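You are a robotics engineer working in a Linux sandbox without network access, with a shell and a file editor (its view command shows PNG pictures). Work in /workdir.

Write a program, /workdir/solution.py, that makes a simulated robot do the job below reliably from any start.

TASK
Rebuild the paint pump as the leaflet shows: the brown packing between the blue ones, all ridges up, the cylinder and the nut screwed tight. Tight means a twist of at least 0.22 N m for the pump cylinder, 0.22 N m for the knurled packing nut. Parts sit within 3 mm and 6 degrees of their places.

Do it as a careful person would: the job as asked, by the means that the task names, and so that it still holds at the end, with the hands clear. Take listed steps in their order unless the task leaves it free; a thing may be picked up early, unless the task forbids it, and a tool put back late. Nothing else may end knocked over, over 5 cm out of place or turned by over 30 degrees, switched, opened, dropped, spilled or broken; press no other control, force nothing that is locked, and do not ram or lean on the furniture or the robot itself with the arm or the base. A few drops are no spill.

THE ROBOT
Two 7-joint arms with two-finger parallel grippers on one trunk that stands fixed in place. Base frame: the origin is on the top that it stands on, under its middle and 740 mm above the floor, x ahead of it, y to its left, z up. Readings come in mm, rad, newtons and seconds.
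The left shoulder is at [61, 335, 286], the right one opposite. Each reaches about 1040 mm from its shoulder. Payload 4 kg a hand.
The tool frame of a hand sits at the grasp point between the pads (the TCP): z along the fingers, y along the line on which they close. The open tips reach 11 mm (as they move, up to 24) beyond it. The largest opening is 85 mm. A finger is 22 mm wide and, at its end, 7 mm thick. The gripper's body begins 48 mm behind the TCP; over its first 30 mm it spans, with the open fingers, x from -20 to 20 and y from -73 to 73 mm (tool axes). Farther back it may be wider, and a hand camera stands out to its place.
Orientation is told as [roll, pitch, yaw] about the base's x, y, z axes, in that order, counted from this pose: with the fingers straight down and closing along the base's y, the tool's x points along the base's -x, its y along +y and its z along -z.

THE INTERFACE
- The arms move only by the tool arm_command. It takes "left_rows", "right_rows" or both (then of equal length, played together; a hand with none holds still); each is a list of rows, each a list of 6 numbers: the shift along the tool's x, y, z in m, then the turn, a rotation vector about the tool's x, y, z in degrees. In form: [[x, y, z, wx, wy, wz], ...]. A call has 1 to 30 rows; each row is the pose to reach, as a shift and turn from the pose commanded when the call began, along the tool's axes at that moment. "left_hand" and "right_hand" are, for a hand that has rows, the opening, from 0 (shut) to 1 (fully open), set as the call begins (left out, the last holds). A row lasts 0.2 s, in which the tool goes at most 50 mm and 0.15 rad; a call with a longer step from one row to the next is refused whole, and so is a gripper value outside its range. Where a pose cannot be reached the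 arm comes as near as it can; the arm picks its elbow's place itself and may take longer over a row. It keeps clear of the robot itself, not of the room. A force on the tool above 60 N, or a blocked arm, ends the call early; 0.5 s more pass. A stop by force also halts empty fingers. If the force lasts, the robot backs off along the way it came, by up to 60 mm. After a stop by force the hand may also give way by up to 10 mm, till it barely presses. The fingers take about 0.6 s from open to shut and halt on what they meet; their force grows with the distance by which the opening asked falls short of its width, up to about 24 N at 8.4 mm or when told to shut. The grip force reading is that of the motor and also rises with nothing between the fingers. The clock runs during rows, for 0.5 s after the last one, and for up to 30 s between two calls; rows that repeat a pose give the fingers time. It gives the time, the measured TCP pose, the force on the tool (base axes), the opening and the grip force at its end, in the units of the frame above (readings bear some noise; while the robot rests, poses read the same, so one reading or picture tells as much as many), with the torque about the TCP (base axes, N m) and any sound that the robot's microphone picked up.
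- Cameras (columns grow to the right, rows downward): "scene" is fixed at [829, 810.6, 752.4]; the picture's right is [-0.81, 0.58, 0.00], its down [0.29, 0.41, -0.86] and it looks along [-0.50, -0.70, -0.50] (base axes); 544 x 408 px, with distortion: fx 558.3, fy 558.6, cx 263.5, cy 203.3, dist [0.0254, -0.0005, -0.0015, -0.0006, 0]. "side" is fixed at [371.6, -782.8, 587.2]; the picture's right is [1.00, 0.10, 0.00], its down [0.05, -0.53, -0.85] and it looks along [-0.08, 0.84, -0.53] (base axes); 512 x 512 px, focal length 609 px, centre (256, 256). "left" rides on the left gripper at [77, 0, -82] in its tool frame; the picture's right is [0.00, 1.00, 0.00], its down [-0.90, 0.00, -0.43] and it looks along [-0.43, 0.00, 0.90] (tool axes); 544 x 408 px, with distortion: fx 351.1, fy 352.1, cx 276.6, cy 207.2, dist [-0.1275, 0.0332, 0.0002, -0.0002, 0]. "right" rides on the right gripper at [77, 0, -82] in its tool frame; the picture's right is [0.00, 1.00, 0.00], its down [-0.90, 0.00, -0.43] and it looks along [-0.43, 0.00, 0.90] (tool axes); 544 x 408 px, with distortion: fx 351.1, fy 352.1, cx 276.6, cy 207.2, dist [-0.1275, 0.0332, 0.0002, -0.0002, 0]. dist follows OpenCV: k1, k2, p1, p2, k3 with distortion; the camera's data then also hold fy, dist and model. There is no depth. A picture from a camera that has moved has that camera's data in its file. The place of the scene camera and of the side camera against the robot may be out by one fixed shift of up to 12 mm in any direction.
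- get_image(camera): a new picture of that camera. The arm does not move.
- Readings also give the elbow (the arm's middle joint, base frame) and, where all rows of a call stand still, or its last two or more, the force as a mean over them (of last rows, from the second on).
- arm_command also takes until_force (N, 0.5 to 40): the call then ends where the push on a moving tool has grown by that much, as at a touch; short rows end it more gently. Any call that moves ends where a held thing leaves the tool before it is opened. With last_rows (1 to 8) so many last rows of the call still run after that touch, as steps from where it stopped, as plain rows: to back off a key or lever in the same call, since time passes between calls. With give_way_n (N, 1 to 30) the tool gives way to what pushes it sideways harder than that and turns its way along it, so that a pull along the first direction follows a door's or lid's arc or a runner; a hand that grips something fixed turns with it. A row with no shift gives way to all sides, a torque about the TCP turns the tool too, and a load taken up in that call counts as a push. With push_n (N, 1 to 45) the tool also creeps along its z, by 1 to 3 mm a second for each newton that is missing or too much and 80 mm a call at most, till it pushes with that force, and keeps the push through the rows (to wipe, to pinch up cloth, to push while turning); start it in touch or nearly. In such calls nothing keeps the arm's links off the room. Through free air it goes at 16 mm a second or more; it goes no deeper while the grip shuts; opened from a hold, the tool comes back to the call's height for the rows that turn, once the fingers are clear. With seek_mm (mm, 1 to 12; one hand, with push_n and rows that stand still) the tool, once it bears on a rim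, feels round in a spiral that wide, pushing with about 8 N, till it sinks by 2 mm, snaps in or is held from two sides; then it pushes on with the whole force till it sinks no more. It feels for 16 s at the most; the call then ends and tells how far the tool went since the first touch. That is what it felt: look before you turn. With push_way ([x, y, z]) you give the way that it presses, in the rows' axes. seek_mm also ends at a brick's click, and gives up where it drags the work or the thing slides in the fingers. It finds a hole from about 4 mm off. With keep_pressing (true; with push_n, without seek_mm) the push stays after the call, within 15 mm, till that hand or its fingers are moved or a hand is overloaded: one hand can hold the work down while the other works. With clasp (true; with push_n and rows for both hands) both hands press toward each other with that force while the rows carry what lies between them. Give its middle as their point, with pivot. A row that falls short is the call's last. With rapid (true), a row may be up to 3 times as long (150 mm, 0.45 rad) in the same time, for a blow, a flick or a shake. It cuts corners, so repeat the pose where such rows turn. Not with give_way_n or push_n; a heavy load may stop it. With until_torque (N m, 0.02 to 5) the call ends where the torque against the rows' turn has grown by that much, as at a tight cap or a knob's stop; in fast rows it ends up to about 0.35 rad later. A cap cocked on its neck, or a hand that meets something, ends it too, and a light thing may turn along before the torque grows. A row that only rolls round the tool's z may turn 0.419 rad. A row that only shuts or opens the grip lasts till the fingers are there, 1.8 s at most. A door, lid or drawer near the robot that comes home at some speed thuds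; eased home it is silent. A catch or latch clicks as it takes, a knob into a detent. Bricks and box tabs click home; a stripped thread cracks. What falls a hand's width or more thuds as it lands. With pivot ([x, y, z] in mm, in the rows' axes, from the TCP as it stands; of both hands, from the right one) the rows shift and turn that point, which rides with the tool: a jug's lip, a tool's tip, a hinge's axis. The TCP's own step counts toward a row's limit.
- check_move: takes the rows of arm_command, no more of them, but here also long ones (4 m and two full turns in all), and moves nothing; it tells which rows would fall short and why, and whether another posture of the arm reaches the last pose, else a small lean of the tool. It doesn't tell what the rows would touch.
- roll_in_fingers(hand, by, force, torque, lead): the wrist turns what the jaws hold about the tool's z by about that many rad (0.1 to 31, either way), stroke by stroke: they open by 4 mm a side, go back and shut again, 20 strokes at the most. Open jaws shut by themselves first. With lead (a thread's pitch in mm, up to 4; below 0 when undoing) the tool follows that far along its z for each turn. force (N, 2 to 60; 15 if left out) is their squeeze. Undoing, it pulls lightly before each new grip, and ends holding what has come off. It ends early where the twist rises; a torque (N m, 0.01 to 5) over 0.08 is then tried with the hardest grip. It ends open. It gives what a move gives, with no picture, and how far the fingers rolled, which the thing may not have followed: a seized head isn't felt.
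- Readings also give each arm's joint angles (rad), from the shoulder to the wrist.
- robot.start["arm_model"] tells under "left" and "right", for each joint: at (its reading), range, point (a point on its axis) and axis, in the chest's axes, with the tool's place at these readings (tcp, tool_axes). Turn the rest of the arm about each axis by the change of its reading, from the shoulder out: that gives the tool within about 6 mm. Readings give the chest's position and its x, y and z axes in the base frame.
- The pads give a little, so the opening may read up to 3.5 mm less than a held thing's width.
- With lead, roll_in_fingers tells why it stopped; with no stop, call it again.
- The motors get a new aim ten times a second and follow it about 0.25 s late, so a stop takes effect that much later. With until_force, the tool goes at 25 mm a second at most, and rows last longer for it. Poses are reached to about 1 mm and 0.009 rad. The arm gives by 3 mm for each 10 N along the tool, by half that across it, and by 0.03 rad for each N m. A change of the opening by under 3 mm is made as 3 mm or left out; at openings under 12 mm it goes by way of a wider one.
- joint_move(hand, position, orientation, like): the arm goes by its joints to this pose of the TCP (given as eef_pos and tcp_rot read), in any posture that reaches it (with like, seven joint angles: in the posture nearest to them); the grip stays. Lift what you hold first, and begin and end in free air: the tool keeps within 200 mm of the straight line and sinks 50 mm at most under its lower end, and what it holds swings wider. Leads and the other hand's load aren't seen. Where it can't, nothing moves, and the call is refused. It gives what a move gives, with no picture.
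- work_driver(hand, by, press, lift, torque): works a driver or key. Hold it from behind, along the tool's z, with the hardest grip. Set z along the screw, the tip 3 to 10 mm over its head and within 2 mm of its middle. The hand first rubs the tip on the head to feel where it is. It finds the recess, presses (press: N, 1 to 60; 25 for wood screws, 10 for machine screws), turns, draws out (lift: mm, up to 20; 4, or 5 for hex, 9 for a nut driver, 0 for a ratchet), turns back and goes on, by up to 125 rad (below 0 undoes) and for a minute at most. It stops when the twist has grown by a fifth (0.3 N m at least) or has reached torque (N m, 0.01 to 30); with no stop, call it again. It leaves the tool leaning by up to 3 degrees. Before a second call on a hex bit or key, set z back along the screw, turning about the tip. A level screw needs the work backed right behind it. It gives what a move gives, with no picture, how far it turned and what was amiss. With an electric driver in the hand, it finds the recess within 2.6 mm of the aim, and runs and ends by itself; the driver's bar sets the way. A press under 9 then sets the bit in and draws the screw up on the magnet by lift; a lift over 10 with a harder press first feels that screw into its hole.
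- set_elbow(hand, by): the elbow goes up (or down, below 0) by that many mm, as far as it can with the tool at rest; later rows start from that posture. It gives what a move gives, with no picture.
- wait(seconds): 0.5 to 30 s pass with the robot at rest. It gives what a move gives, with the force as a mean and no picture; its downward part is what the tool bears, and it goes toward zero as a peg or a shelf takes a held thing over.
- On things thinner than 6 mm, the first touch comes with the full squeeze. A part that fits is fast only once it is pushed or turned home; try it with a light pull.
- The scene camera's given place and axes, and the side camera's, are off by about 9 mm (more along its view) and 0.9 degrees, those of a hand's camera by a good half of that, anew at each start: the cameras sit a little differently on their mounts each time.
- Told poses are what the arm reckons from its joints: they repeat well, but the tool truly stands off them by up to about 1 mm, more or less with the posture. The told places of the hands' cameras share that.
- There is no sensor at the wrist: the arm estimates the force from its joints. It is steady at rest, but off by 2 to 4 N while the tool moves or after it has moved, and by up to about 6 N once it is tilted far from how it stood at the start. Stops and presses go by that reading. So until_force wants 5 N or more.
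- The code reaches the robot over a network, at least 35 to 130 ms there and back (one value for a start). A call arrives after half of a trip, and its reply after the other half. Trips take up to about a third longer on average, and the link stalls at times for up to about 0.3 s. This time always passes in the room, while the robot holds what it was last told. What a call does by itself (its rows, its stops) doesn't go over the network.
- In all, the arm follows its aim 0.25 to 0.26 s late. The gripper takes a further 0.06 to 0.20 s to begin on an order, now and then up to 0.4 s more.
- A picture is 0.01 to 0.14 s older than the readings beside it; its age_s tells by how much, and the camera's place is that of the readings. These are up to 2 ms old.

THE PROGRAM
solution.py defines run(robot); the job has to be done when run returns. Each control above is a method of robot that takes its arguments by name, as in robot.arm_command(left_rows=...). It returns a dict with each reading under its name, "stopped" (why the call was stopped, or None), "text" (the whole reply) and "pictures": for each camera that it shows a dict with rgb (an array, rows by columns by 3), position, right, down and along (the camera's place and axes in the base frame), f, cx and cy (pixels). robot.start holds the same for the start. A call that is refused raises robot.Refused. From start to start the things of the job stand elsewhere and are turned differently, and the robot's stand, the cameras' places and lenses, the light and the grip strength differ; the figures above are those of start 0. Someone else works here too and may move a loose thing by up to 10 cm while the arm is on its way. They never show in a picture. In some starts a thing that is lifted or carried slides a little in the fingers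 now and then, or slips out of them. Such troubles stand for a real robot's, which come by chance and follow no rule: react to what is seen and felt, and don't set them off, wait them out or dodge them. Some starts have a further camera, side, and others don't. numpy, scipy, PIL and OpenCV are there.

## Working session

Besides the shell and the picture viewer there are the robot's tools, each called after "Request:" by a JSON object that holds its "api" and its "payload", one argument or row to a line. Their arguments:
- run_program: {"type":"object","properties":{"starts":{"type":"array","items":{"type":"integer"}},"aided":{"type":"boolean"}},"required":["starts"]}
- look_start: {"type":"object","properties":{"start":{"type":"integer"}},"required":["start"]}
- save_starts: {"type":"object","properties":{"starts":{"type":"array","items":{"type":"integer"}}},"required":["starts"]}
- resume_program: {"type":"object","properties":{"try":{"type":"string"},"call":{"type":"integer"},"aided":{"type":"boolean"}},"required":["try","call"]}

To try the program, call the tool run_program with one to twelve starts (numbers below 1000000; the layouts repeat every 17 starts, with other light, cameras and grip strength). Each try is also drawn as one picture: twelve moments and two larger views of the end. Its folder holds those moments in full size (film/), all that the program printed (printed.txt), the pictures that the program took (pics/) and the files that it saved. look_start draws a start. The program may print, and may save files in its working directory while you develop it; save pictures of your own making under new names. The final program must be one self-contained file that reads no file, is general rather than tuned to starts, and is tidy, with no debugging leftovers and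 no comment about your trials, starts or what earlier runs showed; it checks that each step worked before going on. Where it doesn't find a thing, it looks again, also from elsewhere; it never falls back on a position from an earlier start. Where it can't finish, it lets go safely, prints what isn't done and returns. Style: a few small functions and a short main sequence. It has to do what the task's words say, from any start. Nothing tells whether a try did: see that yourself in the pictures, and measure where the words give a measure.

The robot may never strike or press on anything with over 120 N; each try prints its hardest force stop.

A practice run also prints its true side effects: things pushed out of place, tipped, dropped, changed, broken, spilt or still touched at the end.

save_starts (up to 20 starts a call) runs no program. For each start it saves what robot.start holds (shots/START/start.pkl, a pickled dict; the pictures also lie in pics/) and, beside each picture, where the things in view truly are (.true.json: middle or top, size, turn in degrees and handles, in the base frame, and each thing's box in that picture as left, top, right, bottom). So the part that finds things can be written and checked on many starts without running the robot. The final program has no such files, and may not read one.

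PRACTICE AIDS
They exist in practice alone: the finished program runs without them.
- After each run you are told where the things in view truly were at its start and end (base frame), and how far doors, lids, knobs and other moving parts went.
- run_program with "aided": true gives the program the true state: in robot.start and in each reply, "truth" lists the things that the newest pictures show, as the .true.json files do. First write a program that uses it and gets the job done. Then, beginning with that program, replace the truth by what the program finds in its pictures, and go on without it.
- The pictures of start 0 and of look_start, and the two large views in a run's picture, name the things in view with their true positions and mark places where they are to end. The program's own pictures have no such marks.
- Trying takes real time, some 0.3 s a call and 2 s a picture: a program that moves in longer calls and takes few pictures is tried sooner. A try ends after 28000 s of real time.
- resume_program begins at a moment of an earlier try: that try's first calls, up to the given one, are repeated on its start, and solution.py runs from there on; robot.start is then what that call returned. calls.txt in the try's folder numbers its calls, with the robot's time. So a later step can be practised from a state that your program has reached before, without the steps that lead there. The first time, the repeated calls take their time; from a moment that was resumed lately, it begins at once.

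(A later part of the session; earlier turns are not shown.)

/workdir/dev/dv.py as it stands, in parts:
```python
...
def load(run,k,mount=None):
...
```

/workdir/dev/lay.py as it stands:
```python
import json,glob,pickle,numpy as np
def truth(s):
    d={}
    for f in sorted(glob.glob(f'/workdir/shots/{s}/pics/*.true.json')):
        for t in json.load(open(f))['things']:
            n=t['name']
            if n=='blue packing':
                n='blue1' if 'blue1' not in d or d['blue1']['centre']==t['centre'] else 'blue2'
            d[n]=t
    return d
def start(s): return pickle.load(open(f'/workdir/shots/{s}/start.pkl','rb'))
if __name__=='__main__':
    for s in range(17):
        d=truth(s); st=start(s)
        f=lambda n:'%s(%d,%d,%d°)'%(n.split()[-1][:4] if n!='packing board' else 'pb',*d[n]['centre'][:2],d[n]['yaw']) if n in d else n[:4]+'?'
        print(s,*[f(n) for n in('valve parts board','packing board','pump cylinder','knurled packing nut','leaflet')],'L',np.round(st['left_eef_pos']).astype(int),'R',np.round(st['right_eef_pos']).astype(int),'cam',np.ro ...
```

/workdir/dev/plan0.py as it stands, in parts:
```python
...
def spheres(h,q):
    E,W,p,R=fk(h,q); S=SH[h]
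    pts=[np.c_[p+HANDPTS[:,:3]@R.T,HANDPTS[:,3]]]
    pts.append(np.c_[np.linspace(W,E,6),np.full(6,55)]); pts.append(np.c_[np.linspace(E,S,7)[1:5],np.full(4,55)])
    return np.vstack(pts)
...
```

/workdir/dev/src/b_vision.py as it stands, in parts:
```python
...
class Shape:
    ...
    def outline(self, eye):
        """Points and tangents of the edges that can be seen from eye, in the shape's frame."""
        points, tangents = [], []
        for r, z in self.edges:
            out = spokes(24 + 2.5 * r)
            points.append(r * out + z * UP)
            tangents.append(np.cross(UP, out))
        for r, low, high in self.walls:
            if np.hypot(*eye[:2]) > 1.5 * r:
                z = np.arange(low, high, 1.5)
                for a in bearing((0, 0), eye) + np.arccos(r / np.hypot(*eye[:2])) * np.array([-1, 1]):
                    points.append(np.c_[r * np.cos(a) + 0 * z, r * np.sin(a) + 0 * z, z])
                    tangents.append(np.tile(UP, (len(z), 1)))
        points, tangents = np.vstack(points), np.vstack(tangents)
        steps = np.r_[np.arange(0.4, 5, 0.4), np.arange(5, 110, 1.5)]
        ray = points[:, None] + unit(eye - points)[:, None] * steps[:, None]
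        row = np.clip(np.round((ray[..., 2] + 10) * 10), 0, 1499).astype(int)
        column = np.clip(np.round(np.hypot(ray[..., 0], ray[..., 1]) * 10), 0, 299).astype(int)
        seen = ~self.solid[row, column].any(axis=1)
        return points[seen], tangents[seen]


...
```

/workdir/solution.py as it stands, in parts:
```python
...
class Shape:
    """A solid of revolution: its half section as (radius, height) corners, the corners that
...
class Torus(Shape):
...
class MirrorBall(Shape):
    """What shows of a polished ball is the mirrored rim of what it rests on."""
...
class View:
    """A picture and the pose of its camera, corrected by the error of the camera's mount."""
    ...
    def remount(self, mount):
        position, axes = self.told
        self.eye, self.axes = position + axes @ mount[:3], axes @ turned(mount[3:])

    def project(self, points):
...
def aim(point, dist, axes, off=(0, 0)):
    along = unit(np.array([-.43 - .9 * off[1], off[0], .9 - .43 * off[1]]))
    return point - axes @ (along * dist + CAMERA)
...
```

View /tmp/m.png

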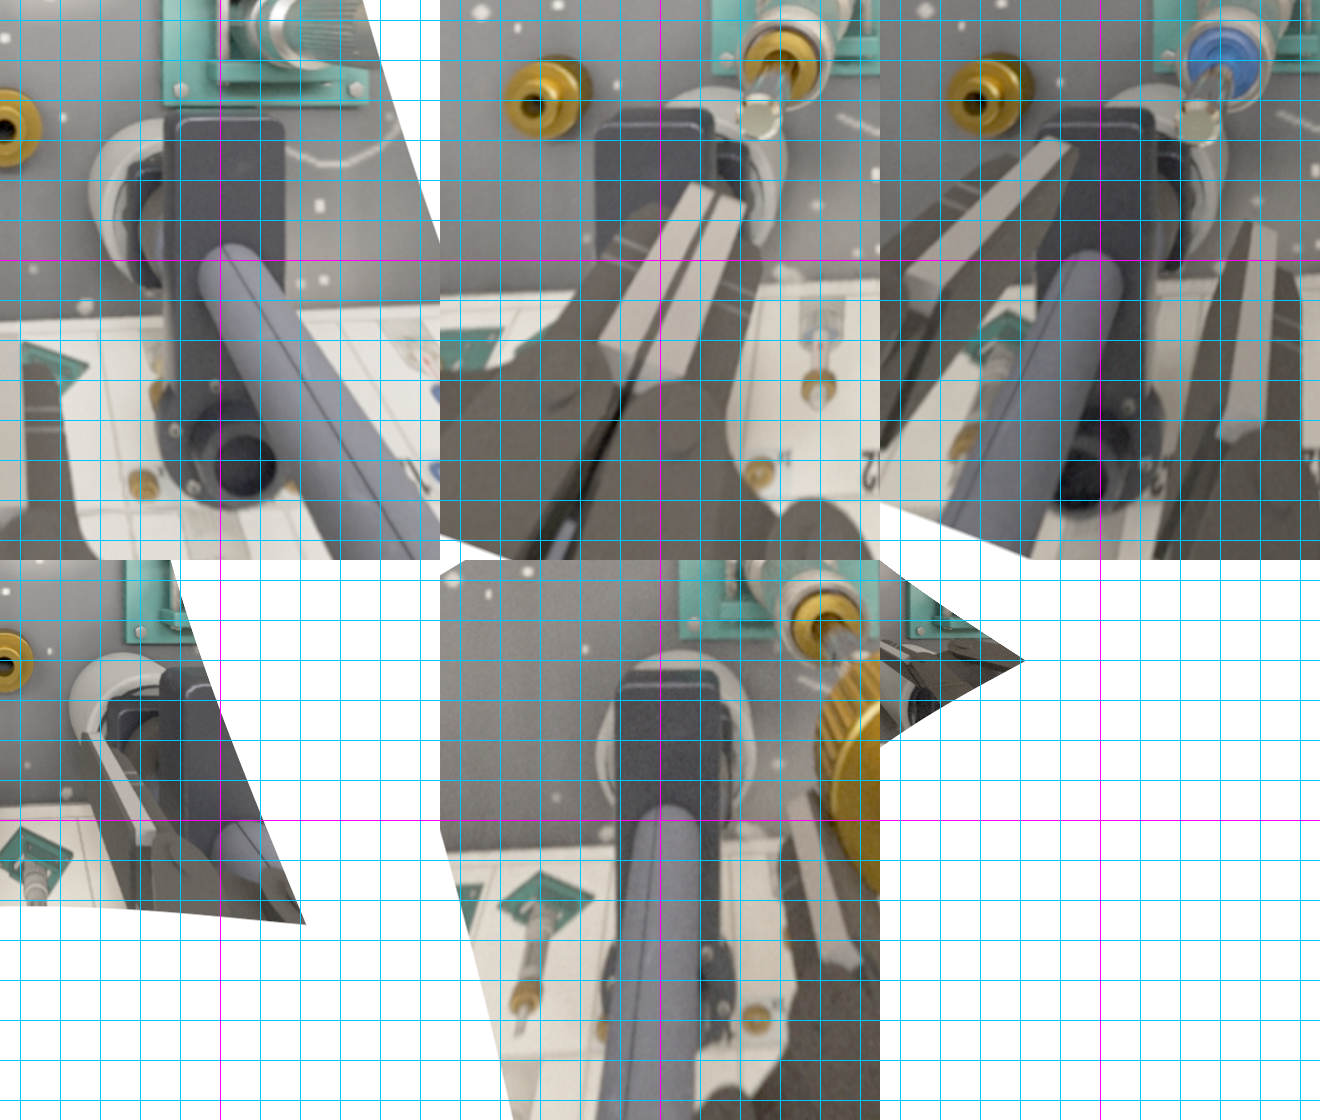

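```bash
cd /workdir && mkdir -p dev/old && cp dev/src/*.py dev/old/ && cat > dev/src/a_head.py <<'E'
"""Rebuild the paint pump in the leaflet's order. Lengths are in mm, angles in rad."""
from collections import namedtuple
from functools import cached_property
from itertools import product

import cv2
import numpy as np
from scipy.optimize import least_squares
from scipy.spatial.transform import Rotation

AHEAD, LEFT, UP = np.eye(3)
DOWN = np.diag([-1.0, 1.0, -1.0])  # the tool's axes at roll = pitch = yaw = 0


class Trouble(Exception):
    """A step that could not be done."""


def turned(vector):
    return Rotation.from_rotvec(vector).as_matrix()


def spin(axis, angle):
    return turned(np.multiply.outer(angle, axis))


def wrap(angle):
    return (angle + np.pi) % (2 * np.pi) - np.pi


def length(v):
    return np.linalg.norm(v, axis=-1)


def unit(v):
    return v / length(v)[..., None]


def circle(n):
    """n angles all round."""
    return np.linspace(0, 2 * np.pi, int(n), endpoint=False)


def toward(angle):
    """The level unit vector with this bearing."""
    return np.stack([np.cos(angle), np.sin(angle), 0 * angle], axis=-1)


def at(place, z):
    """The point at height z over a place."""
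    return np.array([place[0], place[1], z], float)


def apart(a, b):
    """Distance in plan."""
    return float(np.hypot(a[0] - b[0], a[1] - b[1]))


def bearing(v):
    return float(np.arctan2(v[1], v[0]))
E
sed -i 's/spokes(\([^)]*\))/toward(circle(\1))/; s/bearing((0, 0), eye)/bearing(eye)/' dev/src/b_vision.py && grep -n "toward\|bearing" dev/src/b_vision.py
cat > dev/src/c_arm.py <<'E'


# ---------------------------------------------------------------- the arms' geometry

UPPER_ARM, FOREARM, HAND = 420.8, 314.4, 309.5
JOINT_LIMITS = np.array([3.054, 2.199, 3.054, 2.53, 3.054, 2.042, 3.054])
JOINT_EASE = np.array([2.5, 1.7, 2.4, 2.4, 2.2, 1.7, 1.5])  # beyond these the elbow is apt to swing
SHOULDER = {"left": np.array([60.0, 330, 286]), "right": np.array([60.0, -330, 286])}
SENSE = {"left": np.array([-1.0, 1, 1, 1, 1, 1, 1]), "right": np.array([1.0, 1, -1, 1, -1, 1, -1])}
SWIVELS = np.linspace(-0.9, 0.9, 9)
CAMERA = np.array([77.0, 0, -82])
CAMERA_TILT = 0.4456
CAMERA_AXES = spin(LEFT, -CAMERA_TILT) @ spin(UP, np.pi / 2)  # right, down and along, in the tool's frame


def tip_reach(width):
    """How far the fingertips stand beyond the TCP at an opening."""
    return np.sqrt(57.15 ** 2 - (width / 2 - 5.3) ** 2) - 33.05


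def hand_axes(side, lean=0.0):
    """Fingers down, the camera toward the bearing side, the hand's top leaning that way by lean."""
    return spin(UP, side - np.pi) @ spin(LEFT, -lean) @ DOWN


def hand_boxes(width):
    """The fingers, the gripper and its camera: lowest and highest corners in the tool's frame."""
    y = width / 2
    return np.array([[[-11, -y - 9, -15], [11, y + 9, 24]], [[-20, -y - 34, -80], [20, y + 34, -15]],
                     [[-30, -45, -95], [30, 45, -78]], [[-38, -38, -145], [38, 38, -90]],
                     [[30, -18, -125], [98, 18, -76]], [[-56, -22, -122], [-30, 22, -80]],
                     [[0, -46, -170], [78, 46, -138]]])


def skeleton(hand, joints):
    """Elbow, wrist, TCP and tool axes of postures."""
    a = (joints * SENSE[hand]).T
    upper = spin(UP, a[0]) @ spin(LEFT, a[1])
    fore = upper @ spin(UP, a[2]) @ spin(LEFT, a[3])
    axes = fore @ spin(UP, a[4]) @ spin(LEFT, a[5]) @ spin(UP, a[6] + np.pi)
    elbow = SHOULDER[hand] + UPPER_ARM * upper[..., 2]
    wrist = elbow + FOREARM * fore[..., 2]
    return elbow, wrist, wrist + HAND * axes[..., 2], axes


def postures(hand, tcp, axes):
    """The joint angles for a pose, by the elbow's swivel and by the eight ways to bend the arm."""
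    reach = tcp - HAND * axes[:, 2] - SHOULDER[hand]
    span, line = length(reach), unit(reach)
    over = unit(UP - line[2] * line)
    along = (UPPER_ARM ** 2 - FOREARM ** 2 + span ** 2) / (2 * span)
    upper = along * line + np.sqrt(UPPER_ARM ** 2 - along ** 2) * (
        np.outer(np.cos(SWIVELS), over) + np.outer(np.sin(SWIVELS), np.cross(line, over)))
    frame, angles = np.tile(np.eye(3), (len(SWIVELS), 1, 1)), []
    for link in (upper, reach - upper, axes[:, 2], -axes[:, 0]):
        x, y, z = (link[..., None] * frame).sum(axis=1).T
        angles += [np.arctan2(y, x), np.arctan2(np.hypot(x, y), z)]
        frame = frame @ spin(UP, angles[-2]) @ spin(LEFT, angles[-1])
    flips = np.array(list(product((0, 1), repeat=3))) @ np.eye(7)[1::2]
    shifts = np.pi * (np.roll(flips, 1, axis=1) + np.roll(flips, -1, axis=1))
    return wrap(np.array(angles[:7]).T[:, None] * (1 - 2 * flips) + shifts) * SENSE[hand]


def beads(a, b, radius):
    """Spheres (x, y, z, radius) that fill a rod from a to b."""
    n = int(length(np.subtract(b, a)) / (0.8 * radius)) + 2
    return np.c_[np.linspace(a, b, n), np.full(n, radius)]


def arm_beads(hand, joints):
    elbow, wrist, tcp, axes = skeleton(hand, joints)
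    return np.vstack([beads(SHOULDER[hand], elbow, 56), beads(elbow, wrist, 54), beads(wrist, tcp - 170 * axes[:, 2], 50),
                      beads(tcp - 170 * axes[:, 2], tcp - 40 * axes[:, 2], 75), beads(tcp, tcp + axes @ CAMERA, 45)])


TRUNK = np.vstack([beads([-6, 0, 100], [-110, 0, 1000], 23), beads([-85, 0, 80], [-85, 0, 90], 40),
                   *(beads([66, y, 98], [-60, y, 84], 10) for y in (-17, 0, 17)),
                   *(beads(at(p, 22), at(0.6 * p, 62), 23) for p in 31 * toward(circle(9))),
                   *(beads(at(p, 0), p, 52) for p in SHOULDER.values())])


def rod_gap(a, b, radius, spheres):
    """The least distances from rods to a set of spheres."""
    offset, along = spheres[:, :3] - a[:, None], (b - a)[:, None]
    share = np.clip((offset * along).sum(axis=2) / (1e-6 + (along * along).sum(axis=2)), 0, 1)
    return (length(offset - share[..., None] * along) - spheres[:, 3]).min(axis=1) - radius


def hand_gap(tcp, axes, width, spheres):
    """The least distances from the hand, in several poses, to a set of spheres."""
    near = spheres[(length(spheres[:, :3] - tcp[:, None]) - spheres[:, 3]).min(axis=0) < 230]
    local, boxes = ((near[:, :3] - tcp[:, None]) @ axes)[:, :, None], hand_boxes(width)
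    outside = np.maximum(np.maximum(boxes[:, 0] - local, local - boxes[:, 1]), 0)
    return (length(outside) - near[:, 3:]).min(axis=(1, 2), initial=60)
E
cat > dev/src/d_plan.py <<'E'


# ---------------------------------------------------------------- keeping clear

Load = namedtuple("Load", "low high radius")  # a held thing, as a rod in the tool's frame
Stance = namedtuple("Stance", "cost tcp axes joints")
NO_LOAD = Load(np.zeros(3), np.zeros(3), 0.0)
NO_STANCE = Stance(np.inf, None, None, None)
SIDES = circle(24)


class Space:
    """Where an arm may go: clear of a set of spheres, and of the wall and its shelf behind the vise."""

    def __init__(self, hand, spheres, vise, back, width, load=NO_LOAD):
        self.hand, self.spheres, self.vise, self.back = hand, spheres, vise, back
        self.width, self.load = width, load

    def wall_gap(self, points, radius):
        room = 490 - (points - self.vise) @ self.back
        return np.minimum(room, 0.53 * room + 0.85 * (634 - points[:, 2])) - radius

    def arm_gaps(self, elbow, wrist):
        shoulder = SHOULDER[self.hand]
        return np.c_[rod_gap(shoulder + 0.4 * (elbow - shoulder), elbow, 58, self.spheres),
                     rod_gap(elbow, wrist, 56, self.spheres), self.wall_gap(elbow, 60)]

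    def hand_gaps(self, tcp, axes):
        wrist, flange = tcp - HAND * axes[..., 2], tcp - 170 * axes[..., 2]
        low, high, radius = self.load
        wall = [self.wall_gap(wrist, 55), self.wall_gap(tcp - 50 * axes[..., 2], 75), self.wall_gap(tcp + axes @ CAMERA, 30)]
        return np.c_[rod_gap(wrist, flange, 50, self.spheres), hand_gap(tcp, axes, self.width, self.spheres),
                     rod_gap(tcp + axes @ low, tcp + axes @ high, radius, self.spheres), np.min(wall, axis=0)]

    def stance(self, poses, now):
        """The easiest posture for the first of some poses, from which the others can be reached."""
        def crowding(gaps):
            return np.where(gaps < 3, np.inf, (np.maximum(30 - gaps, 0) / 10) ** 2).sum(axis=-1)

        tcp, axes = (np.array(column) for column in zip(*poses))
        spans = length(tcp - HAND * axes[..., 2] - SHOULDER[self.hand])
        if spans.min() < 258 or spans.max() > 722:
            return NO_STANCE
        cost = crowding(self.hand_gaps(tcp, axes).min(axis=0)) + (max(spans.max() - 690, 0) / 20) ** 2
        if cost == np.inf:
            return NO_STANCE
        joints = np.array([postures(self.hand, *pose) for pose in (poses[0], poses[-1])])
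        gaps = self.arm_gaps(*skeleton(self.hand, joints[:, :, 0].reshape(-1, 7))[:2])
        cost = cost + crowding(gaps.reshape(2, len(SWIVELS), -1).min(axis=0)) + SWIVELS ** 2
        change = np.abs(joints[0][:, :, None] - joints[1][:, None]).sum(axis=3)
        bent = np.maximum(np.abs(joints[0]), np.abs(np.take_along_axis(joints[1], change.argmin(axis=2)[..., None], 1)))
        strain = np.where(bent > JOINT_LIMITS - 0.05, np.inf, 3 * np.maximum(bent - JOINT_EASE, 0) ** 2)
        cost = cost[:, None] + (strain + 0.25 * np.abs(joints[0] - now)).sum(axis=2)
        best = np.unravel_index(cost.argmin(), cost.shape)
        return Stance(cost[best], *poses[0], joints[0][best])

    def free(self, corners):
        """Whether the way by the joints through these postures is clear; its ends may be close to things."""
        way = np.vstack([np.linspace(a, b, int(np.abs(b - a).max() / 0.06) + 2) for a, b in zip(corners, corners[1:])])
        elbow, wrist, tcp, axes = skeleton(self.hand, way)
        lowest = (tcp + axes @ self.load.low)[:, 2] - self.load.radius
        tilt = 0.6 if self.load.radius else 2.0
        if (np.abs(way) > JOINT_LIMITS).any() or (-axes[:, 2, 2] < np.cos(tilt)).any():
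            return False
        gaps = np.c_[self.hand_gaps(tcp, axes), self.arm_gaps(elbow, wrist), lowest - 35, tcp[:, 2] - 80,
                     tcp[:, 2] - tcp[[0, -1], 2].min() + 55]
        gone = np.r_[0, np.cumsum(np.abs(np.diff(way, axis=0)).max(axis=1))][:, None]
        need = np.minimum(gaps[0] + 15 * gone, gaps[-1] + 15 * (gone[-1] - gone))
        return (gaps >= np.minimum(need - 3, 20)).all()

    def routes(self, start, goal):
        """Clear ways from one posture to another, the most direct first."""
        chance = np.random.default_rng(0)
        if self.free([start, goal]):
            yield [goal]
        for n, spread in enumerate(np.geomspace(0.08, 0.9, 2500)):
            shares = np.sort(chance.uniform(0.05, 0.95, (1 + n % 2, 1)), axis=0)
            stops = start + shares * (goal - start) + chance.normal(0, spread, (len(shares), 7))
            if (np.abs(stops[:, 3]) > 0.4).all() and self.free([start, *stops, goal]):
                yield [*stops, goal]
E
```

```text
20:            out = toward(circle(24 + 2.5 * r))
26:                for a in bearing(eye) + np.arccos(r / np.hypot(*eye[:2])) * np.array([-1, 1]):
43:        out = toward(circle(80))
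56:        points = self.radius * (UP + unit(unit(eye - self.radius * UP) + unit(toward(circle(48)) - 0.27 * UP)))
```

```bash
cd /workdir && cat > dev/src/e_parts.py <<'E'


# ---------------------------------------------------------------- the parts

def ring(inner, height, edges=(1, 2, 3)):
    return Shape([(inner, 0), (13.87, 0), (13.87, height), (inner, height)], edges)


HOUSING = Shape([(6.25, 10), (25.7, 10), (25.7, 37.3), (18, 38), (17.9, 54.2), (14.7, 53.3), (14.6, 38.5), (6.25, 38.5)],
                [2, 4, 5, 7])
CAGE = Shape([(9.15, 0), (13.85, 0), (13.85, 23), (9.15, 23), (0, 22.9), (0, 20), (9.15, 20)], [1, 2, 3], [(13.85, 1, 22)])
BARREL = Shape([(20, 0), (24.6, 0), (24.6, 15), (19.5, 20.5), (19.6, 84), (17.9, 86), (17.9, 104), (15.3, 104),
                (14.5, 103), (14.5, 80), (11, 78), (11, 20), (20, 20)], [2, 3, 4, 6])
PISTON = Shape([(0, 0), (10, 0), (10, 16), (6.8, 16), (6.8, 119.7), (5, 122), (0, 122)], [4, 5])
CAP = Shape([(20, 0), (25, 0), (25, 18), (15, 19), (15, 26), (8.2, 26), (8.2, 16), (20, 16)], [1, 2, 4, 5])

# width: between the fingers; grip: the fingertips' height over the part's foot;
# rim, let_go, home: the foot's height where it meets the pump, where it is let go, and where it belongs.
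Part = namedtuple("Part", "name shape width grip rim let_go home")
SEAT = Part("valve seat", ring(5.3, 5.7, (1, 2)), 27.5, 2.5, 54, 51.5, 38)
BALL = Part("valve ball", MirrorBall(8), 16, 4.5, 54, 51, 41)
GUIDE = Part("ball guide", CAGE, 27.5, 14, 57, 44, 44)
SEAL = Part("black seal", Torus(23.6, 4), 47, 0, 67, 39, 38)
CYLINDER = Part("pump cylinder", BARREL, 39, 68, 67, 47, 42)
ROD = Part("piston rod", PISTON, 13.6, 95, 146, 72, 72)
GREEN = Part("green gland", ring(7.4, 4), 27.5, -2, 194, 152, 124.5)
BLUE = Part("lower blue packing", ring(7.4, 3.6), 27.5, -2, 194, 152, 129)
BROWN = Part("brown packing", ring(7.4, 3.6), 27.5, -2, 194, 152, 133.5)
TOP_BLUE = Part("upper blue packing", ring(7.4, 3.6), 27.5, -2, 194, 152, 138)
BRASS = Part("brass gland", ring(7.4, 7), 27.5, -1, 194, 152, 142.5)
NUT = Part("packing nut", CAP, 50, 7, 194, 140, 137)
PARTS = [SEAT, BALL, GUIDE, SEAL, CYLINDER, ROD, GREEN, BLUE, BROWN, TOP_BLUE, BRASS, NUT]
E
cat > dev/src/f_cell.py <<'E'


# ---------------------------------------------------------------- the robot at its bench

class Arm:
    def __init__(self, cell, hand):
        self.cell, self.hand = cell, hand
        self.aim = self.tcp, self.axes  # the pose last commanded
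        self.mount = np.zeros(6)  # the error of the camera's mount
        self.pump = None  # the pump's axis as this arm's own camera and joints tell it
        self.load = NO_LOAD

    def reading(self, name):
        return np.array(self.cell.state[f"{self.hand}_{name}"], float)

    tcp = property(lambda self: self.reading("eef_pos"))
    joints = property(lambda self: self.reading("joint angles"))
    width = property(lambda self: float(self.reading("gripper_width")))
    axes = property(lambda self: Rotation.from_euler("xyz", self.reading("tcp_rot")).as_matrix() @ DOWN)
    other = property(lambda self: self.cell.arms["left" if self.hand == "right" else "right"])

    def space(self, width=None, load=None, without=(), alone=False):
        spheres = [self.cell.obstacles(without)] + ([] if alone else [arm_beads(self.other.hand, self.other.joints)])
        return Space(self.hand, np.vstack(spheres), self.cell.vise, self.cell.back, width or self.width, load or self.load)

    def stance(self, space, way, leans=(0.0,), sides=SIDES):
        """The easiest stance for the poses that way gives for the hand's axes."""
        stances = (space.stance(way(hand_axes(side, lean)), self.joints) for lean in leans for side in sides)
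        return min(stances, key=lambda stance: stance.cost)

    def travel(self, stance):
        """Go to a stance by the joints, round all that is in the way."""
        if stance.cost == np.inf:
            raise Trouble(f"the {self.hand} arm has no room there")
        for _ in range(3):
            start = self.joints
            for route in self.space().routes(start, stance.joints):
                if all(self.swing(q, *skeleton(self.hand, q)[2:]) for q in route[:-1]) and \
                        self.swing(stance.joints, stance.tcp, stance.axes):
                    return
                if np.abs(self.joints - start).max() > 0.05:
                    break
        raise Trouble(f"the {self.hand} arm finds no clear way")

    def swing(self, joints, tcp, axes):
        try:
            self.cell.call("joint_move", hand=self.hand, position=tcp.tolist(), like=joints.tolist(),
                           orientation=Rotation.from_matrix(axes @ DOWN).as_euler("xyz").tolist())
        except self.cell.robot.Refused:
            return False
        there = length(self.tcp - tcp) < 4
        self.aim = (tcp, axes) if there else (self.tcp, self.axes)
        return there

    def through(self, poses, opening=None, **options):
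        """Play poses, one to a row; tells whether the call ran to its end."""
        tcp, axes = self.aim
        options[f"{self.hand}_rows"] = [
            [*(p - tcp) @ axes / 1000, *Rotation.from_matrix(axes.T @ a).as_rotvec(degrees=True)] for p, a in poses]
        if opening is not None:
            options[f"{self.hand}_hand"] = float(np.clip(opening / 85, 0, 1))
        stopped = self.cell.call("arm_command", **options)["stopped"]
        there = not stopped and length(self.tcp - poses[-1][0]) < 2.5
        self.aim = poses[-1] if there else (self.tcp, self.axes)
        return not stopped

    def move(self, tcp, axes=None, step=30.0, hold=1, **options):
        """Go in a straight line, step mm a row, and rest for hold rows."""
        here, now = self.aim
        turn = np.zeros(3) if axes is None else Rotation.from_matrix(axes @ now.T).as_rotvec()
        n = min(int(max(length(tcp - here) / step, length(turn) / 0.13)) + 1, 30 - hold)
        shares = np.minimum(np.arange(1, n + hold + 1) / n, 1)
        return self.through([(here + s * (tcp - here), turned(s * turn) @ now) for s in shares], **options)

    def settle(self, tcp, within=0.6, **options):
        """Move, and correct what is left in plan."""
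        if not self.move(tcp, **options):
            return False
        for _ in range(4):
            if apart(self.tcp, tcp) < within:
                break
            self.move(self.aim[0] + 0.7 * (tcp - self.tcp))
        return True

    def grip(self, opening, rows=3):
        self.through([self.aim] * rows, opening)

    def look(self):
        """A picture from the hand, with the fingers masked out."""
        view = View(self.cell.robot.get_image(camera=self.hand)["pictures"][self.hand])
        view.tcp, view.tool_axes = self.tcp, view.told[1] @ CAMERA_AXES.T
        view.told = view.tcp + view.tool_axes @ CAMERA, view.told[1]
        view.remount(self.mount)
        half, tip = self.width / 2, tip_reach(self.width)
        for side, (x, inner, outer, low, high) in product((-1, 1), (
                (11, half, half + 7, tip - 38, tip), (7, half + 5, half + 18, tip - 38, tip - 8), (20, half + 1, 75, -60, tip - 38))):
            corners = np.array(list(product((-x, x), (side * inner, side * outer), (low, high))))
            pixels = view.project(view.tcp + corners @ view.tool_axes.T)
            cv2.fillConvexPoly(view.free, cv2.convexHull(np.round(pixels).astype(np.int32)), 0)
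        view.free = cv2.erode(view.free, np.ones((5, 5), np.uint8))
        return view

    def view_stance(self, point, distance, leans=(0.0, -0.22, -CAMERA_TILT), sides=SIDES, off=(0, 0)):
        """A stance with the camera at a distance from a point, which shows off its middle by off."""
        sight = CAMERA + distance * unit(CAMERA_AXES @ [*off, 1])
        return self.stance(self.space(), lambda axes: [(point - axes @ sight, axes)], leans, sides)

    def park(self):
        """Stand out of the way of the work that is left."""
        def nearness(tcp):
            return (max(330 - min(apart(tcp, p) for p in [self.cell.vise, *self.cell.loose.values()]), 0) / 30) ** 2

        if nearness(self.tcp) > 0.5:
            space, stances = self.space(), []
            for radius, side in product((280, 380, 480), SIDES):
                tcp = at(SHOULDER[self.hand] + radius * toward(side), 320)
                stance = self.stance(space, lambda axes: [(tcp, axes)], sides=side + np.array([-1.3, 0, 1.3]))
                stances.append(stance._replace(cost=stance.cost + nearness(tcp)))
            self.travel(min(stances, key=lambda stance: stance.cost))


class Cell:
    """The robot, and what it knows of the bench."""

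    def __init__(self, robot):
        self.robot, self.state = robot, robot.start
        self.arms = {hand: Arm(self, hand) for hand in SHOULDER}
        self.vise, self.back = np.zeros(3), np.zeros(3)  # the housing's place, and the way to the wall
        self.leaflet = np.zeros((0, 4))
        self.loose = {}  # the feet of the parts that are still to fit
        self.top = HOUSING.height  # of the pump so far

    def call(self, control, **arguments):
        self.state = getattr(self.robot, control)(**arguments)
        return self.state

    def obstacles(self, without=()):
        spheres = [TRUNK, self.leaflet]
        if HOUSING not in without:
            along = np.cross(UP, self.back)
            spheres += [beads(self.vise + 20 * UP, at(self.vise, min(self.top, 146) - 14), 26),
                        beads(at(self.vise, 40), at(self.vise, self.top - 6), 9)]
            spheres += [beads(at(self.vise + d * self.back - w * along, z), at(self.vise + d * self.back + w * along, z), r)
                        for d, w, z, r in ((-52, 62, 2, 11), (52, 62, 2, 11), (-32, 38, 18, 17), (32, 38, 18, 17))]
        for part, foot in self.loose.items():
            if part not in without:
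                radius, height = part.shape.radius, part.shape.height
                spheres.append(beads(foot + (height - 0.8 * radius) * UP, foot, radius))
        return np.vstack(spheres)
E
cat > dev/src/g_job.py <<'E'


# ---------------------------------------------------------------- picking and placing

LEANS = (0.0, -0.12, 0.12, -0.24, 0.24, 0.36, -0.36)


def opening_for(part):
    return part.width + 13


def held_foot(part, axes, foot):
    """Where a part's foot is to lie in the tool's frame; the fingertips keep clear of what it stands on."""
    floor = 9 - foot[2] if foot[2] > 14 else 0
    tips = max(part.grip, floor + 1.3 + 11 * abs(axes[2, 0]))
    return tip_reach(part.width) * UP - tips * axes[2]


def load_of(part, axes, held):
    radius, height = part.shape.radius, part.shape.height
    return Load(held + min(0.6 * radius, height / 2) * axes[2], held + max(height - 0.6 * radius, height / 2) * axes[2], radius)


def pick_way(part, foot, axes):
    """Poses from well over a part down to the grasp."""
    grasp = foot - axes @ held_foot(part, axes, foot)
    close = grasp + max(25, part.shape.height - part.grip + 20) * UP
    return [(close - share * 85 * axes[:, 2], axes) for share in (1, 0.66, 0.33, 0)] + [(grasp, axes)]


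def place_way(part, pump, held, axes):
    """Poses from over the pump down to where a part is let go."""
    return [(at(pump, z) - axes @ held, axes) for z in (part.rim + 35, part.let_go)]


def plan(cell, part, last):
    """Choose the arm and the hand's lean for a part: gives the arm and its stance over the part."""
    foot, best = cell.loose[part], (np.inf, None, None)
    for lean, arm in product(LEANS, cell.arms.values()):
        cost = 16 * abs(lean) + (arm is not last)
        if cost < best[0]:
            held = held_foot(part, hand_axes(0, lean), foot)
            load = load_of(part, hand_axes(0, lean), held)
            pick = arm.stance(arm.space(opening_for(part), load, [part], alone=True),
                              lambda axes: pick_way(part, foot, axes), [lean])
            if cost + pick.cost < best[0]:
                place = arm.stance(arm.space(opening_for(part), load, [part, HOUSING], alone=True),
                                   lambda axes: place_way(part, cell.vise, held, axes), [lean])
                best = min(best, (cost + pick.cost + place.cost, arm, pick), key=lambda option: option[0])
    if best[1] is None:
        raise Trouble(f"no hand can take the {part.name} where it lies")
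    return best
E
cat > mk.sh <<'E'
#!/bin/bash
cd /workdir; cat dev/src/[a-h]_*.py - > solution.py; python3 -c "import ast;ast.parse(open('solution.py').read())"
E
./mk.sh </dev/null
cat > dev/tplan.py <<'E'
import sys,time; sys.path.insert(0,'/workdir'); sys.path.insert(0,'/workdir/dev')
from solution import *
from lay import *
np.set_printoptions(precision=2,suppress=True,linewidth=200)
B=[3,4,5,7,9,11]
HY={0:-69.5,1:0,2:-75,6:25,8:-65,10:-65,12:-10,13:35,14:-5,15:-65,16:-75}
VB={3:(120,-150,-35),4:(113,-141,-40),5:(170,-85,-75),7:(90,-155,-45),9:(170,-115,-45),11:(110,-125,-72)}
NAMES=dict(zip(PARTS,['valve seat','valve ball','ball guide','black seal','pump cylinder','piston rod','green gland','blue1','brown packing','blue2','brass gland','knurled packing nut']))
Z=dict(zip(PARTS,[19,18,9,19,0,9,19,19,19,19,19,0]))
class Fake:
    Refused=KeyError
    def __init__(s,st): s.start=dict(st); s.s=s.start; s.n=0; s.path=0
    def joint_move(s,hand,position,like,orientation):
        s.path+=np.abs(np.array(like)-s.s[hand+'_joint angles']).max()
        s.s={**s.s,hand+'_eef_pos':position,hand+'_joint angles':like,hand+'_tcp_rot':orientation}; s.n+=1; return s.s
def leaflet(c,yaw,back):
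    al=toward(yaw); b=np.cross(UP,al); b*=np.sign(b@back)
    return np.vstack([beads(at(c+b*(-96+z*.58+12)-al*205,z),at(c+b*(-96+z*.58+12)+al*205,z),16) for z in np.arange(0,266,26.)])
def world(s):
    d=truth(s); r=Fake(start(s)); c=Cell(r)
    c.vise=np.array([292,-315,0.]) if s in B else np.array([116,HY[s],0.]); c.back=toward(np.pi/4) if s in B else -AHEAD
    lf=d.get('leaflet',{'centre':[-181,c.vise[1],0],'yaw':90}); c.leaflet=leaflet(np.array(lf['centre'],float),np.radians(lf['yaw']),c.back)
    for p in PARTS:
        if NAMES[p] in d: c.loose[p]=at(d[NAMES[p]]['centre'],Z[p])
    return r,c
if __name__=='__main__':
  for s in map(int,sys.argv[1:]):
    r,c=world(s); last=None; print('start',s,[p.name for p in PARTS if p not in c.loose]); t=time.time()
    for p in PARTS:
        if p not in c.loose: continue
        try:
            cost,arm,st=plan(c,p,last); n=r.n; out=''
            if arm is not last:
                arm.other.park(); out+=f' park {arm.other.tcp.round()} n{r.n-n}'; n=r.n
            last=arm; r.s[arm.hand+'_gripper_width']=opening_for(p)
            arm.travel(st); n1=r.n-n; n=r.n; foot=c.loose.pop(p); held=held_foot(p,st.axes,foot); arm.load=load_of(p,st.axes,held); lean=np.arcsin(-st.axes[2,0])
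            r.s[arm.hand+'_gripper_width']=p.width
            s2=arm.stance(arm.space(opening_for(p),without=[HOUSING]),lambda ax:place_way(p,c.vise,held,ax),[lean]); arm.travel(s2); arm.load=NO_LOAD
            c.top=max(c.top,p.home+p.shape.height)
            if cost>3.5 or out or n1>1 or r.n-n>1 or abs(lean)>.01: print(f'  {p.name[-10:]:10s} {arm.hand[0]} lean {lean:.2f} cost {cost:.1f} pick {st.cost:.1f} n{n1}',st.joints.round(1),f'place {s2.cost:.1f} n{r.n-n}',s2.joints.round(1),out)
        except Trouble as e: print('  !!',p.name,e); c.loose.pop(p,0)
    print('  time',round(time.time()-t),'path',round(r.path))
E
python3 dev/tplan.py 0 4
```

```text
start 0 []
  valve seat l lean -0.00 cost 2.9 pick 0.7 n1 [ 0.9  0.7 -0.3  1.4  0.2  1.1  1.3] place 0.8 n1 [ 1.1  0.5 -0.4  1.9  0.3  0.8 -0.4]  park [ 476. -570.  320.] n1
  ball guide l lean -0.00 cost 3.4 pick 3.3 n2 [ 1.1  1.  -0.3  0.8  0.2  1.4 -0. ] place 0.8 n2 [ 1.1  0.5 -0.5  1.9  0.3  0.8 -0.4] 
  ue packing l lean -0.00 cost 0.7 pick 0.7 n2 [ 1.   0.3 -0.   2.1  0.   0.7 -0. ] place 0.3 n2 [ 1.4  0.3  0.   1.7  0.   1.1 -0.1] 
  wn packing l lean -0.00 cost 0.4 pick 0.4 n2 [ 0.8  0.3  0.   2.1  0.   0.7 -0.2] place 0.4 n1 [ 1.4  0.3  0.   1.7  0.   1.1 -0.1] 
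  ue packing l lean -0.00 cost 0.5 pick 0.5 n3 [ 0.9  0.2 -0.   2.3  0.   0.7  0.1] place 0.4 n2 [1.4 0.3 0.  1.7 0.  1.1 0.1] 
  rass gland l lean 0.12 cost 2.5 pick 0.4 n2 [0.8 0.2 0.  2.3 0.  0.8 0.2] place 0.5 n1 [1.5 0.4 0.  1.6 0.  1.3 0.4] 
  acking nut r lean -0.00 cost 3.2 pick 1.3 n2 [ 1.3  0.5 -0.4  1.8  0.3  0.9 -0.3] place 0.5 n2 [ 1.4 -0.  -0.   2.1 -0.   1.1 -0.3]  park [389. 140. 320.] n1
  time 7 path 23
start 4 []
  valve seat l lean -0.00 cost 4.9 pick 2.2 n2 [-1.5 -0.7 -2.8  1.4 -0.2  1.1 -1.8] place 1.2 n1 [-1.8 -1.1 -2.7  0.6 -0.4  1.4 -1.6]  park [  60. -710.  320.] n1
  !! valve ball the left arm finds no clear way
  !! ball guide the left arm finds no clear way
  !! pump cylinder the left arm finds no clear way
  !! piston rod the left arm finds no clear way
  reen gland r lean -0.00 cost 2.6 pick 0.8 n1 [-0.6  0.4 -0.   1.8 -0.   0.9 -0.7] place 0.5 n1 [ 0.1 -0.1 -0.   2.2 -0.   1.1 -0.6]  park [399.  -9. 320.] n1
  time 105 path 13
```

```bash
cd /workdir && python3 - <<'E'
import re
p='dev/src/d_plan.py'; s=open(p).read()
s=s.replace("""        best = np.unravel_index(cost.argmin(), cost.shape)
""","""        if self.wall_gap(SHOULDER[self.hand][None] + UPPER_ARM * UP, 60) < 20:  # no headroom to swing the elbow over
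            cost[joints[0][..., 1] * now[1] < 0] = np.inf
        best = np.unravel_index(cost.argmin(), cost.shape)
""")
open(p,'w').write(s)
E
./mk.sh </dev/null; (python3 dev/tplan.py 3 4 5 > /tmp/a.txt &) ; timeout 500 python3 dev/tplan.py 7 9 11 ; sleep 5; cat /tmp/a.txt
```

```text
start 3 []
  valve seat l lean 0.12 cost 6.6 pick 2.1 n2 [-1.6 -0.7 -2.8  1.4 -0.4  1.  -1.9] place 1.0 n1 [-1.8 -1.1 -2.6  0.7 -0.6  1.4 -1.5]  park [  60. -710.  320.] n1
  !! valve ball the left arm finds no clear way
  !! ball guide the left arm finds no clear way
  !! pump cylinder the left arm finds no clear way
  piston rod r lean -0.00 cost 2.8 pick 1.1 n3 [-2.6  0.2  2.4  2.2 -0.2  1.2 -1.2] place 1.4 n1 [ 2.4  0.2  2.5  2.  -0.1  1.3 -1.2]  park [399.  -9. 320.] n1
  ue packing r lean -0.00 cost 0.8 pick 0.8 n1 [ 1.9 -0.4  2.1  2.1  0.5  0.9 -1.2] place 0.6 n2 [ 2.2  0.2  2.3  2.2 -0.2  1.1 -1.1] 
  time 70 path 22
start 4 []
  valve seat l lean -0.00 cost 4.9 pick 2.2 n2 [-1.5 -0.7 -2.8  1.4 -0.2  1.1 -1.8] place 1.2 n1 [-1.8 -1.1 -2.7  0.6 -0.4  1.4 -1.6]  park [  60. -710.  320.] n1
  !! valve ball the left arm finds no clear way
  !! ball guide the left arm finds no clear way
  !! pump cylinder the left arm finds no clear way
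  !! piston rod the left arm finds no clear way
  reen gland r lean -0.00 cost 2.6 pick 0.8 n1 [-0.6  0.4 -0.   1.8 -0.   0.9 -0.7] place 0.5 n1 [ 0.1 -0.1 -0.   2.2 -0.   1.1 -0.6]  park [399.  -9. 320.] n1
  time 111 path 13
start 5 []
  !! valve seat the left arm finds no clear way
  !! valve ball the left arm finds no clear way
  ball guide l lean -0.00 cost 7.4 pick 5.5 n3 [-1.3 -0.4 -2.6  1.9 -0.3  0.9 -0.4] place 1.6 n1 [-1.8 -1.1 -2.7  0.6 -0.4  1.5 -0.6] 
  !! pump cylinder the left arm finds no clear way
  !! piston rod the left arm finds no clear way
  reen gland r lean -0.00 cost 2.5 pick 0.7 n1 [-0.7  0.5 -0.   1.8 -0.   0.9 -0.7] place 0.5 n1 [ 0.1 -0.1 -0.   2.2 -0.   1.1 -0.6]  park [329.  61. 320.] n1
  time 190 path 16
```

```bash
cd /workdir && pkill -f tplan; cat > /tmp/t.py <<'E'
import sys; sys.path.insert(0,'/workdir/dev')
from tplan import *
r,c=world(4); L=c.arms['left']; c.arms['right'].park()
def dbg(sp,corners):
    way=np.vstack([np.linspace(a,b,12) for a,b in zip(corners,corners[1:])]); e,w,t,a=skeleton(sp.hand,way)
    print(np.c_[sp.hand_gaps(t,a),sp.arm_gaps(e,w),t,-a[:,2,2]*100].round().astype(int))
print(L.joints)
for p in(SEAT,BALL,GUIDE,SEAL):
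    cost,arm,st=plan(c,p,L); print(p.name,cost,st.joints,st.tcp)
dbg(L.space(),[L.joints,plan(c,BALL,L)[2].joints])
q0=np.array([-1.8,-1.1,-2.7,0.6,-0.4,1.4,-1.6]); r.s['left_joint angles']=q0
st=plan(c,BALL,L)[2]; print(st.joints); dbg(L.space(),[q0,st.joints])
E
python3 /tmp/t.py
```

```text
[-1.81 -0.66 -1.3   1.91 -0.64  1.46 -2.49]
valve seat 3.8936123037113703 [-1.54 -0.71 -2.81  1.35 -0.24  1.11 -1.76] [ 144.   -212.    154.97]
valve ball 4.2604776484797755 [-2.06 -0.67  2.43  1.55  0.47  1.1  -1.64] [  90.   -167.    163.04]
ball guide 6.115767923678916 [-1.91 -0.69  2.44  1.53  0.45  1.21 -0.2 ] [  32.64 -135.54  159.69]
black seal 4.616747685095999 [-1.79 -0.57  0.   -1.61  0.   -0.96 -1.61] [ 168.   -144.    150.12]
[[ 250   60  263  -52   58  123  130  369  269  274  100]
 [ 255   60  259 -118   58  129  128  360  388  348   97]
 [ 262   60  261 -132   58  134  125  293  487  424   90]
 [ 271   60  267  -90   58  140  123  179  547  488   81]
 [ 282   60  279  -50   58  146  121   38  555  529   73]
 [ 215   60  296    9   58  136  118 -105  505  538   69]
 [ 135   60  317   85   58   92  116 -222  404  513   69]
 [  59   60  336  169   58   26  113 -289  266  456   73]
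 [  -1   60  253  248   58  -48  110 -290  116  378   81]
 [   6   39  169  312   58  -34  108 -220  -22  293   90]
 [  56   31  117  352   58   40  105  -87 -122  216   97]
 [  66   24   82  362   58   84  102   90 -167  163  100]]
[-1.63 -0.58  0.   -1.55  0.   -1.02 -1.51]
[[ 105   50   80  361   58   92  283  299 -340  143  100]
 [  90   60  266  273   58   84  268  413 -423  303   81]
 [  66   60  307  206   58   60  253  448 -471  517   41]
 [  36   60  224  111   58   45  238  384 -488  728   -7]
 [  20   43  174   54   58   60  223  235 -486  877  -44]
 [  57   60  194   85   58   80  209   45 -480  924  -59]
 [ 107   60  240  193   58   59  194 -127 -477  862  -48]
 [ 129   60  279  273   58   41  179 -231 -475  715  -15]
 [ 116   60  288  321   58   33  165 -241 -459  528   27]
 [  72   60  186  355   58   33  150 -164 -409  352   66]
 [  15  -20   49  370   58   43  136  -37 -311  225   91]
 [  66   24   82  362   58   61  123   90 -167  163  100]]
```

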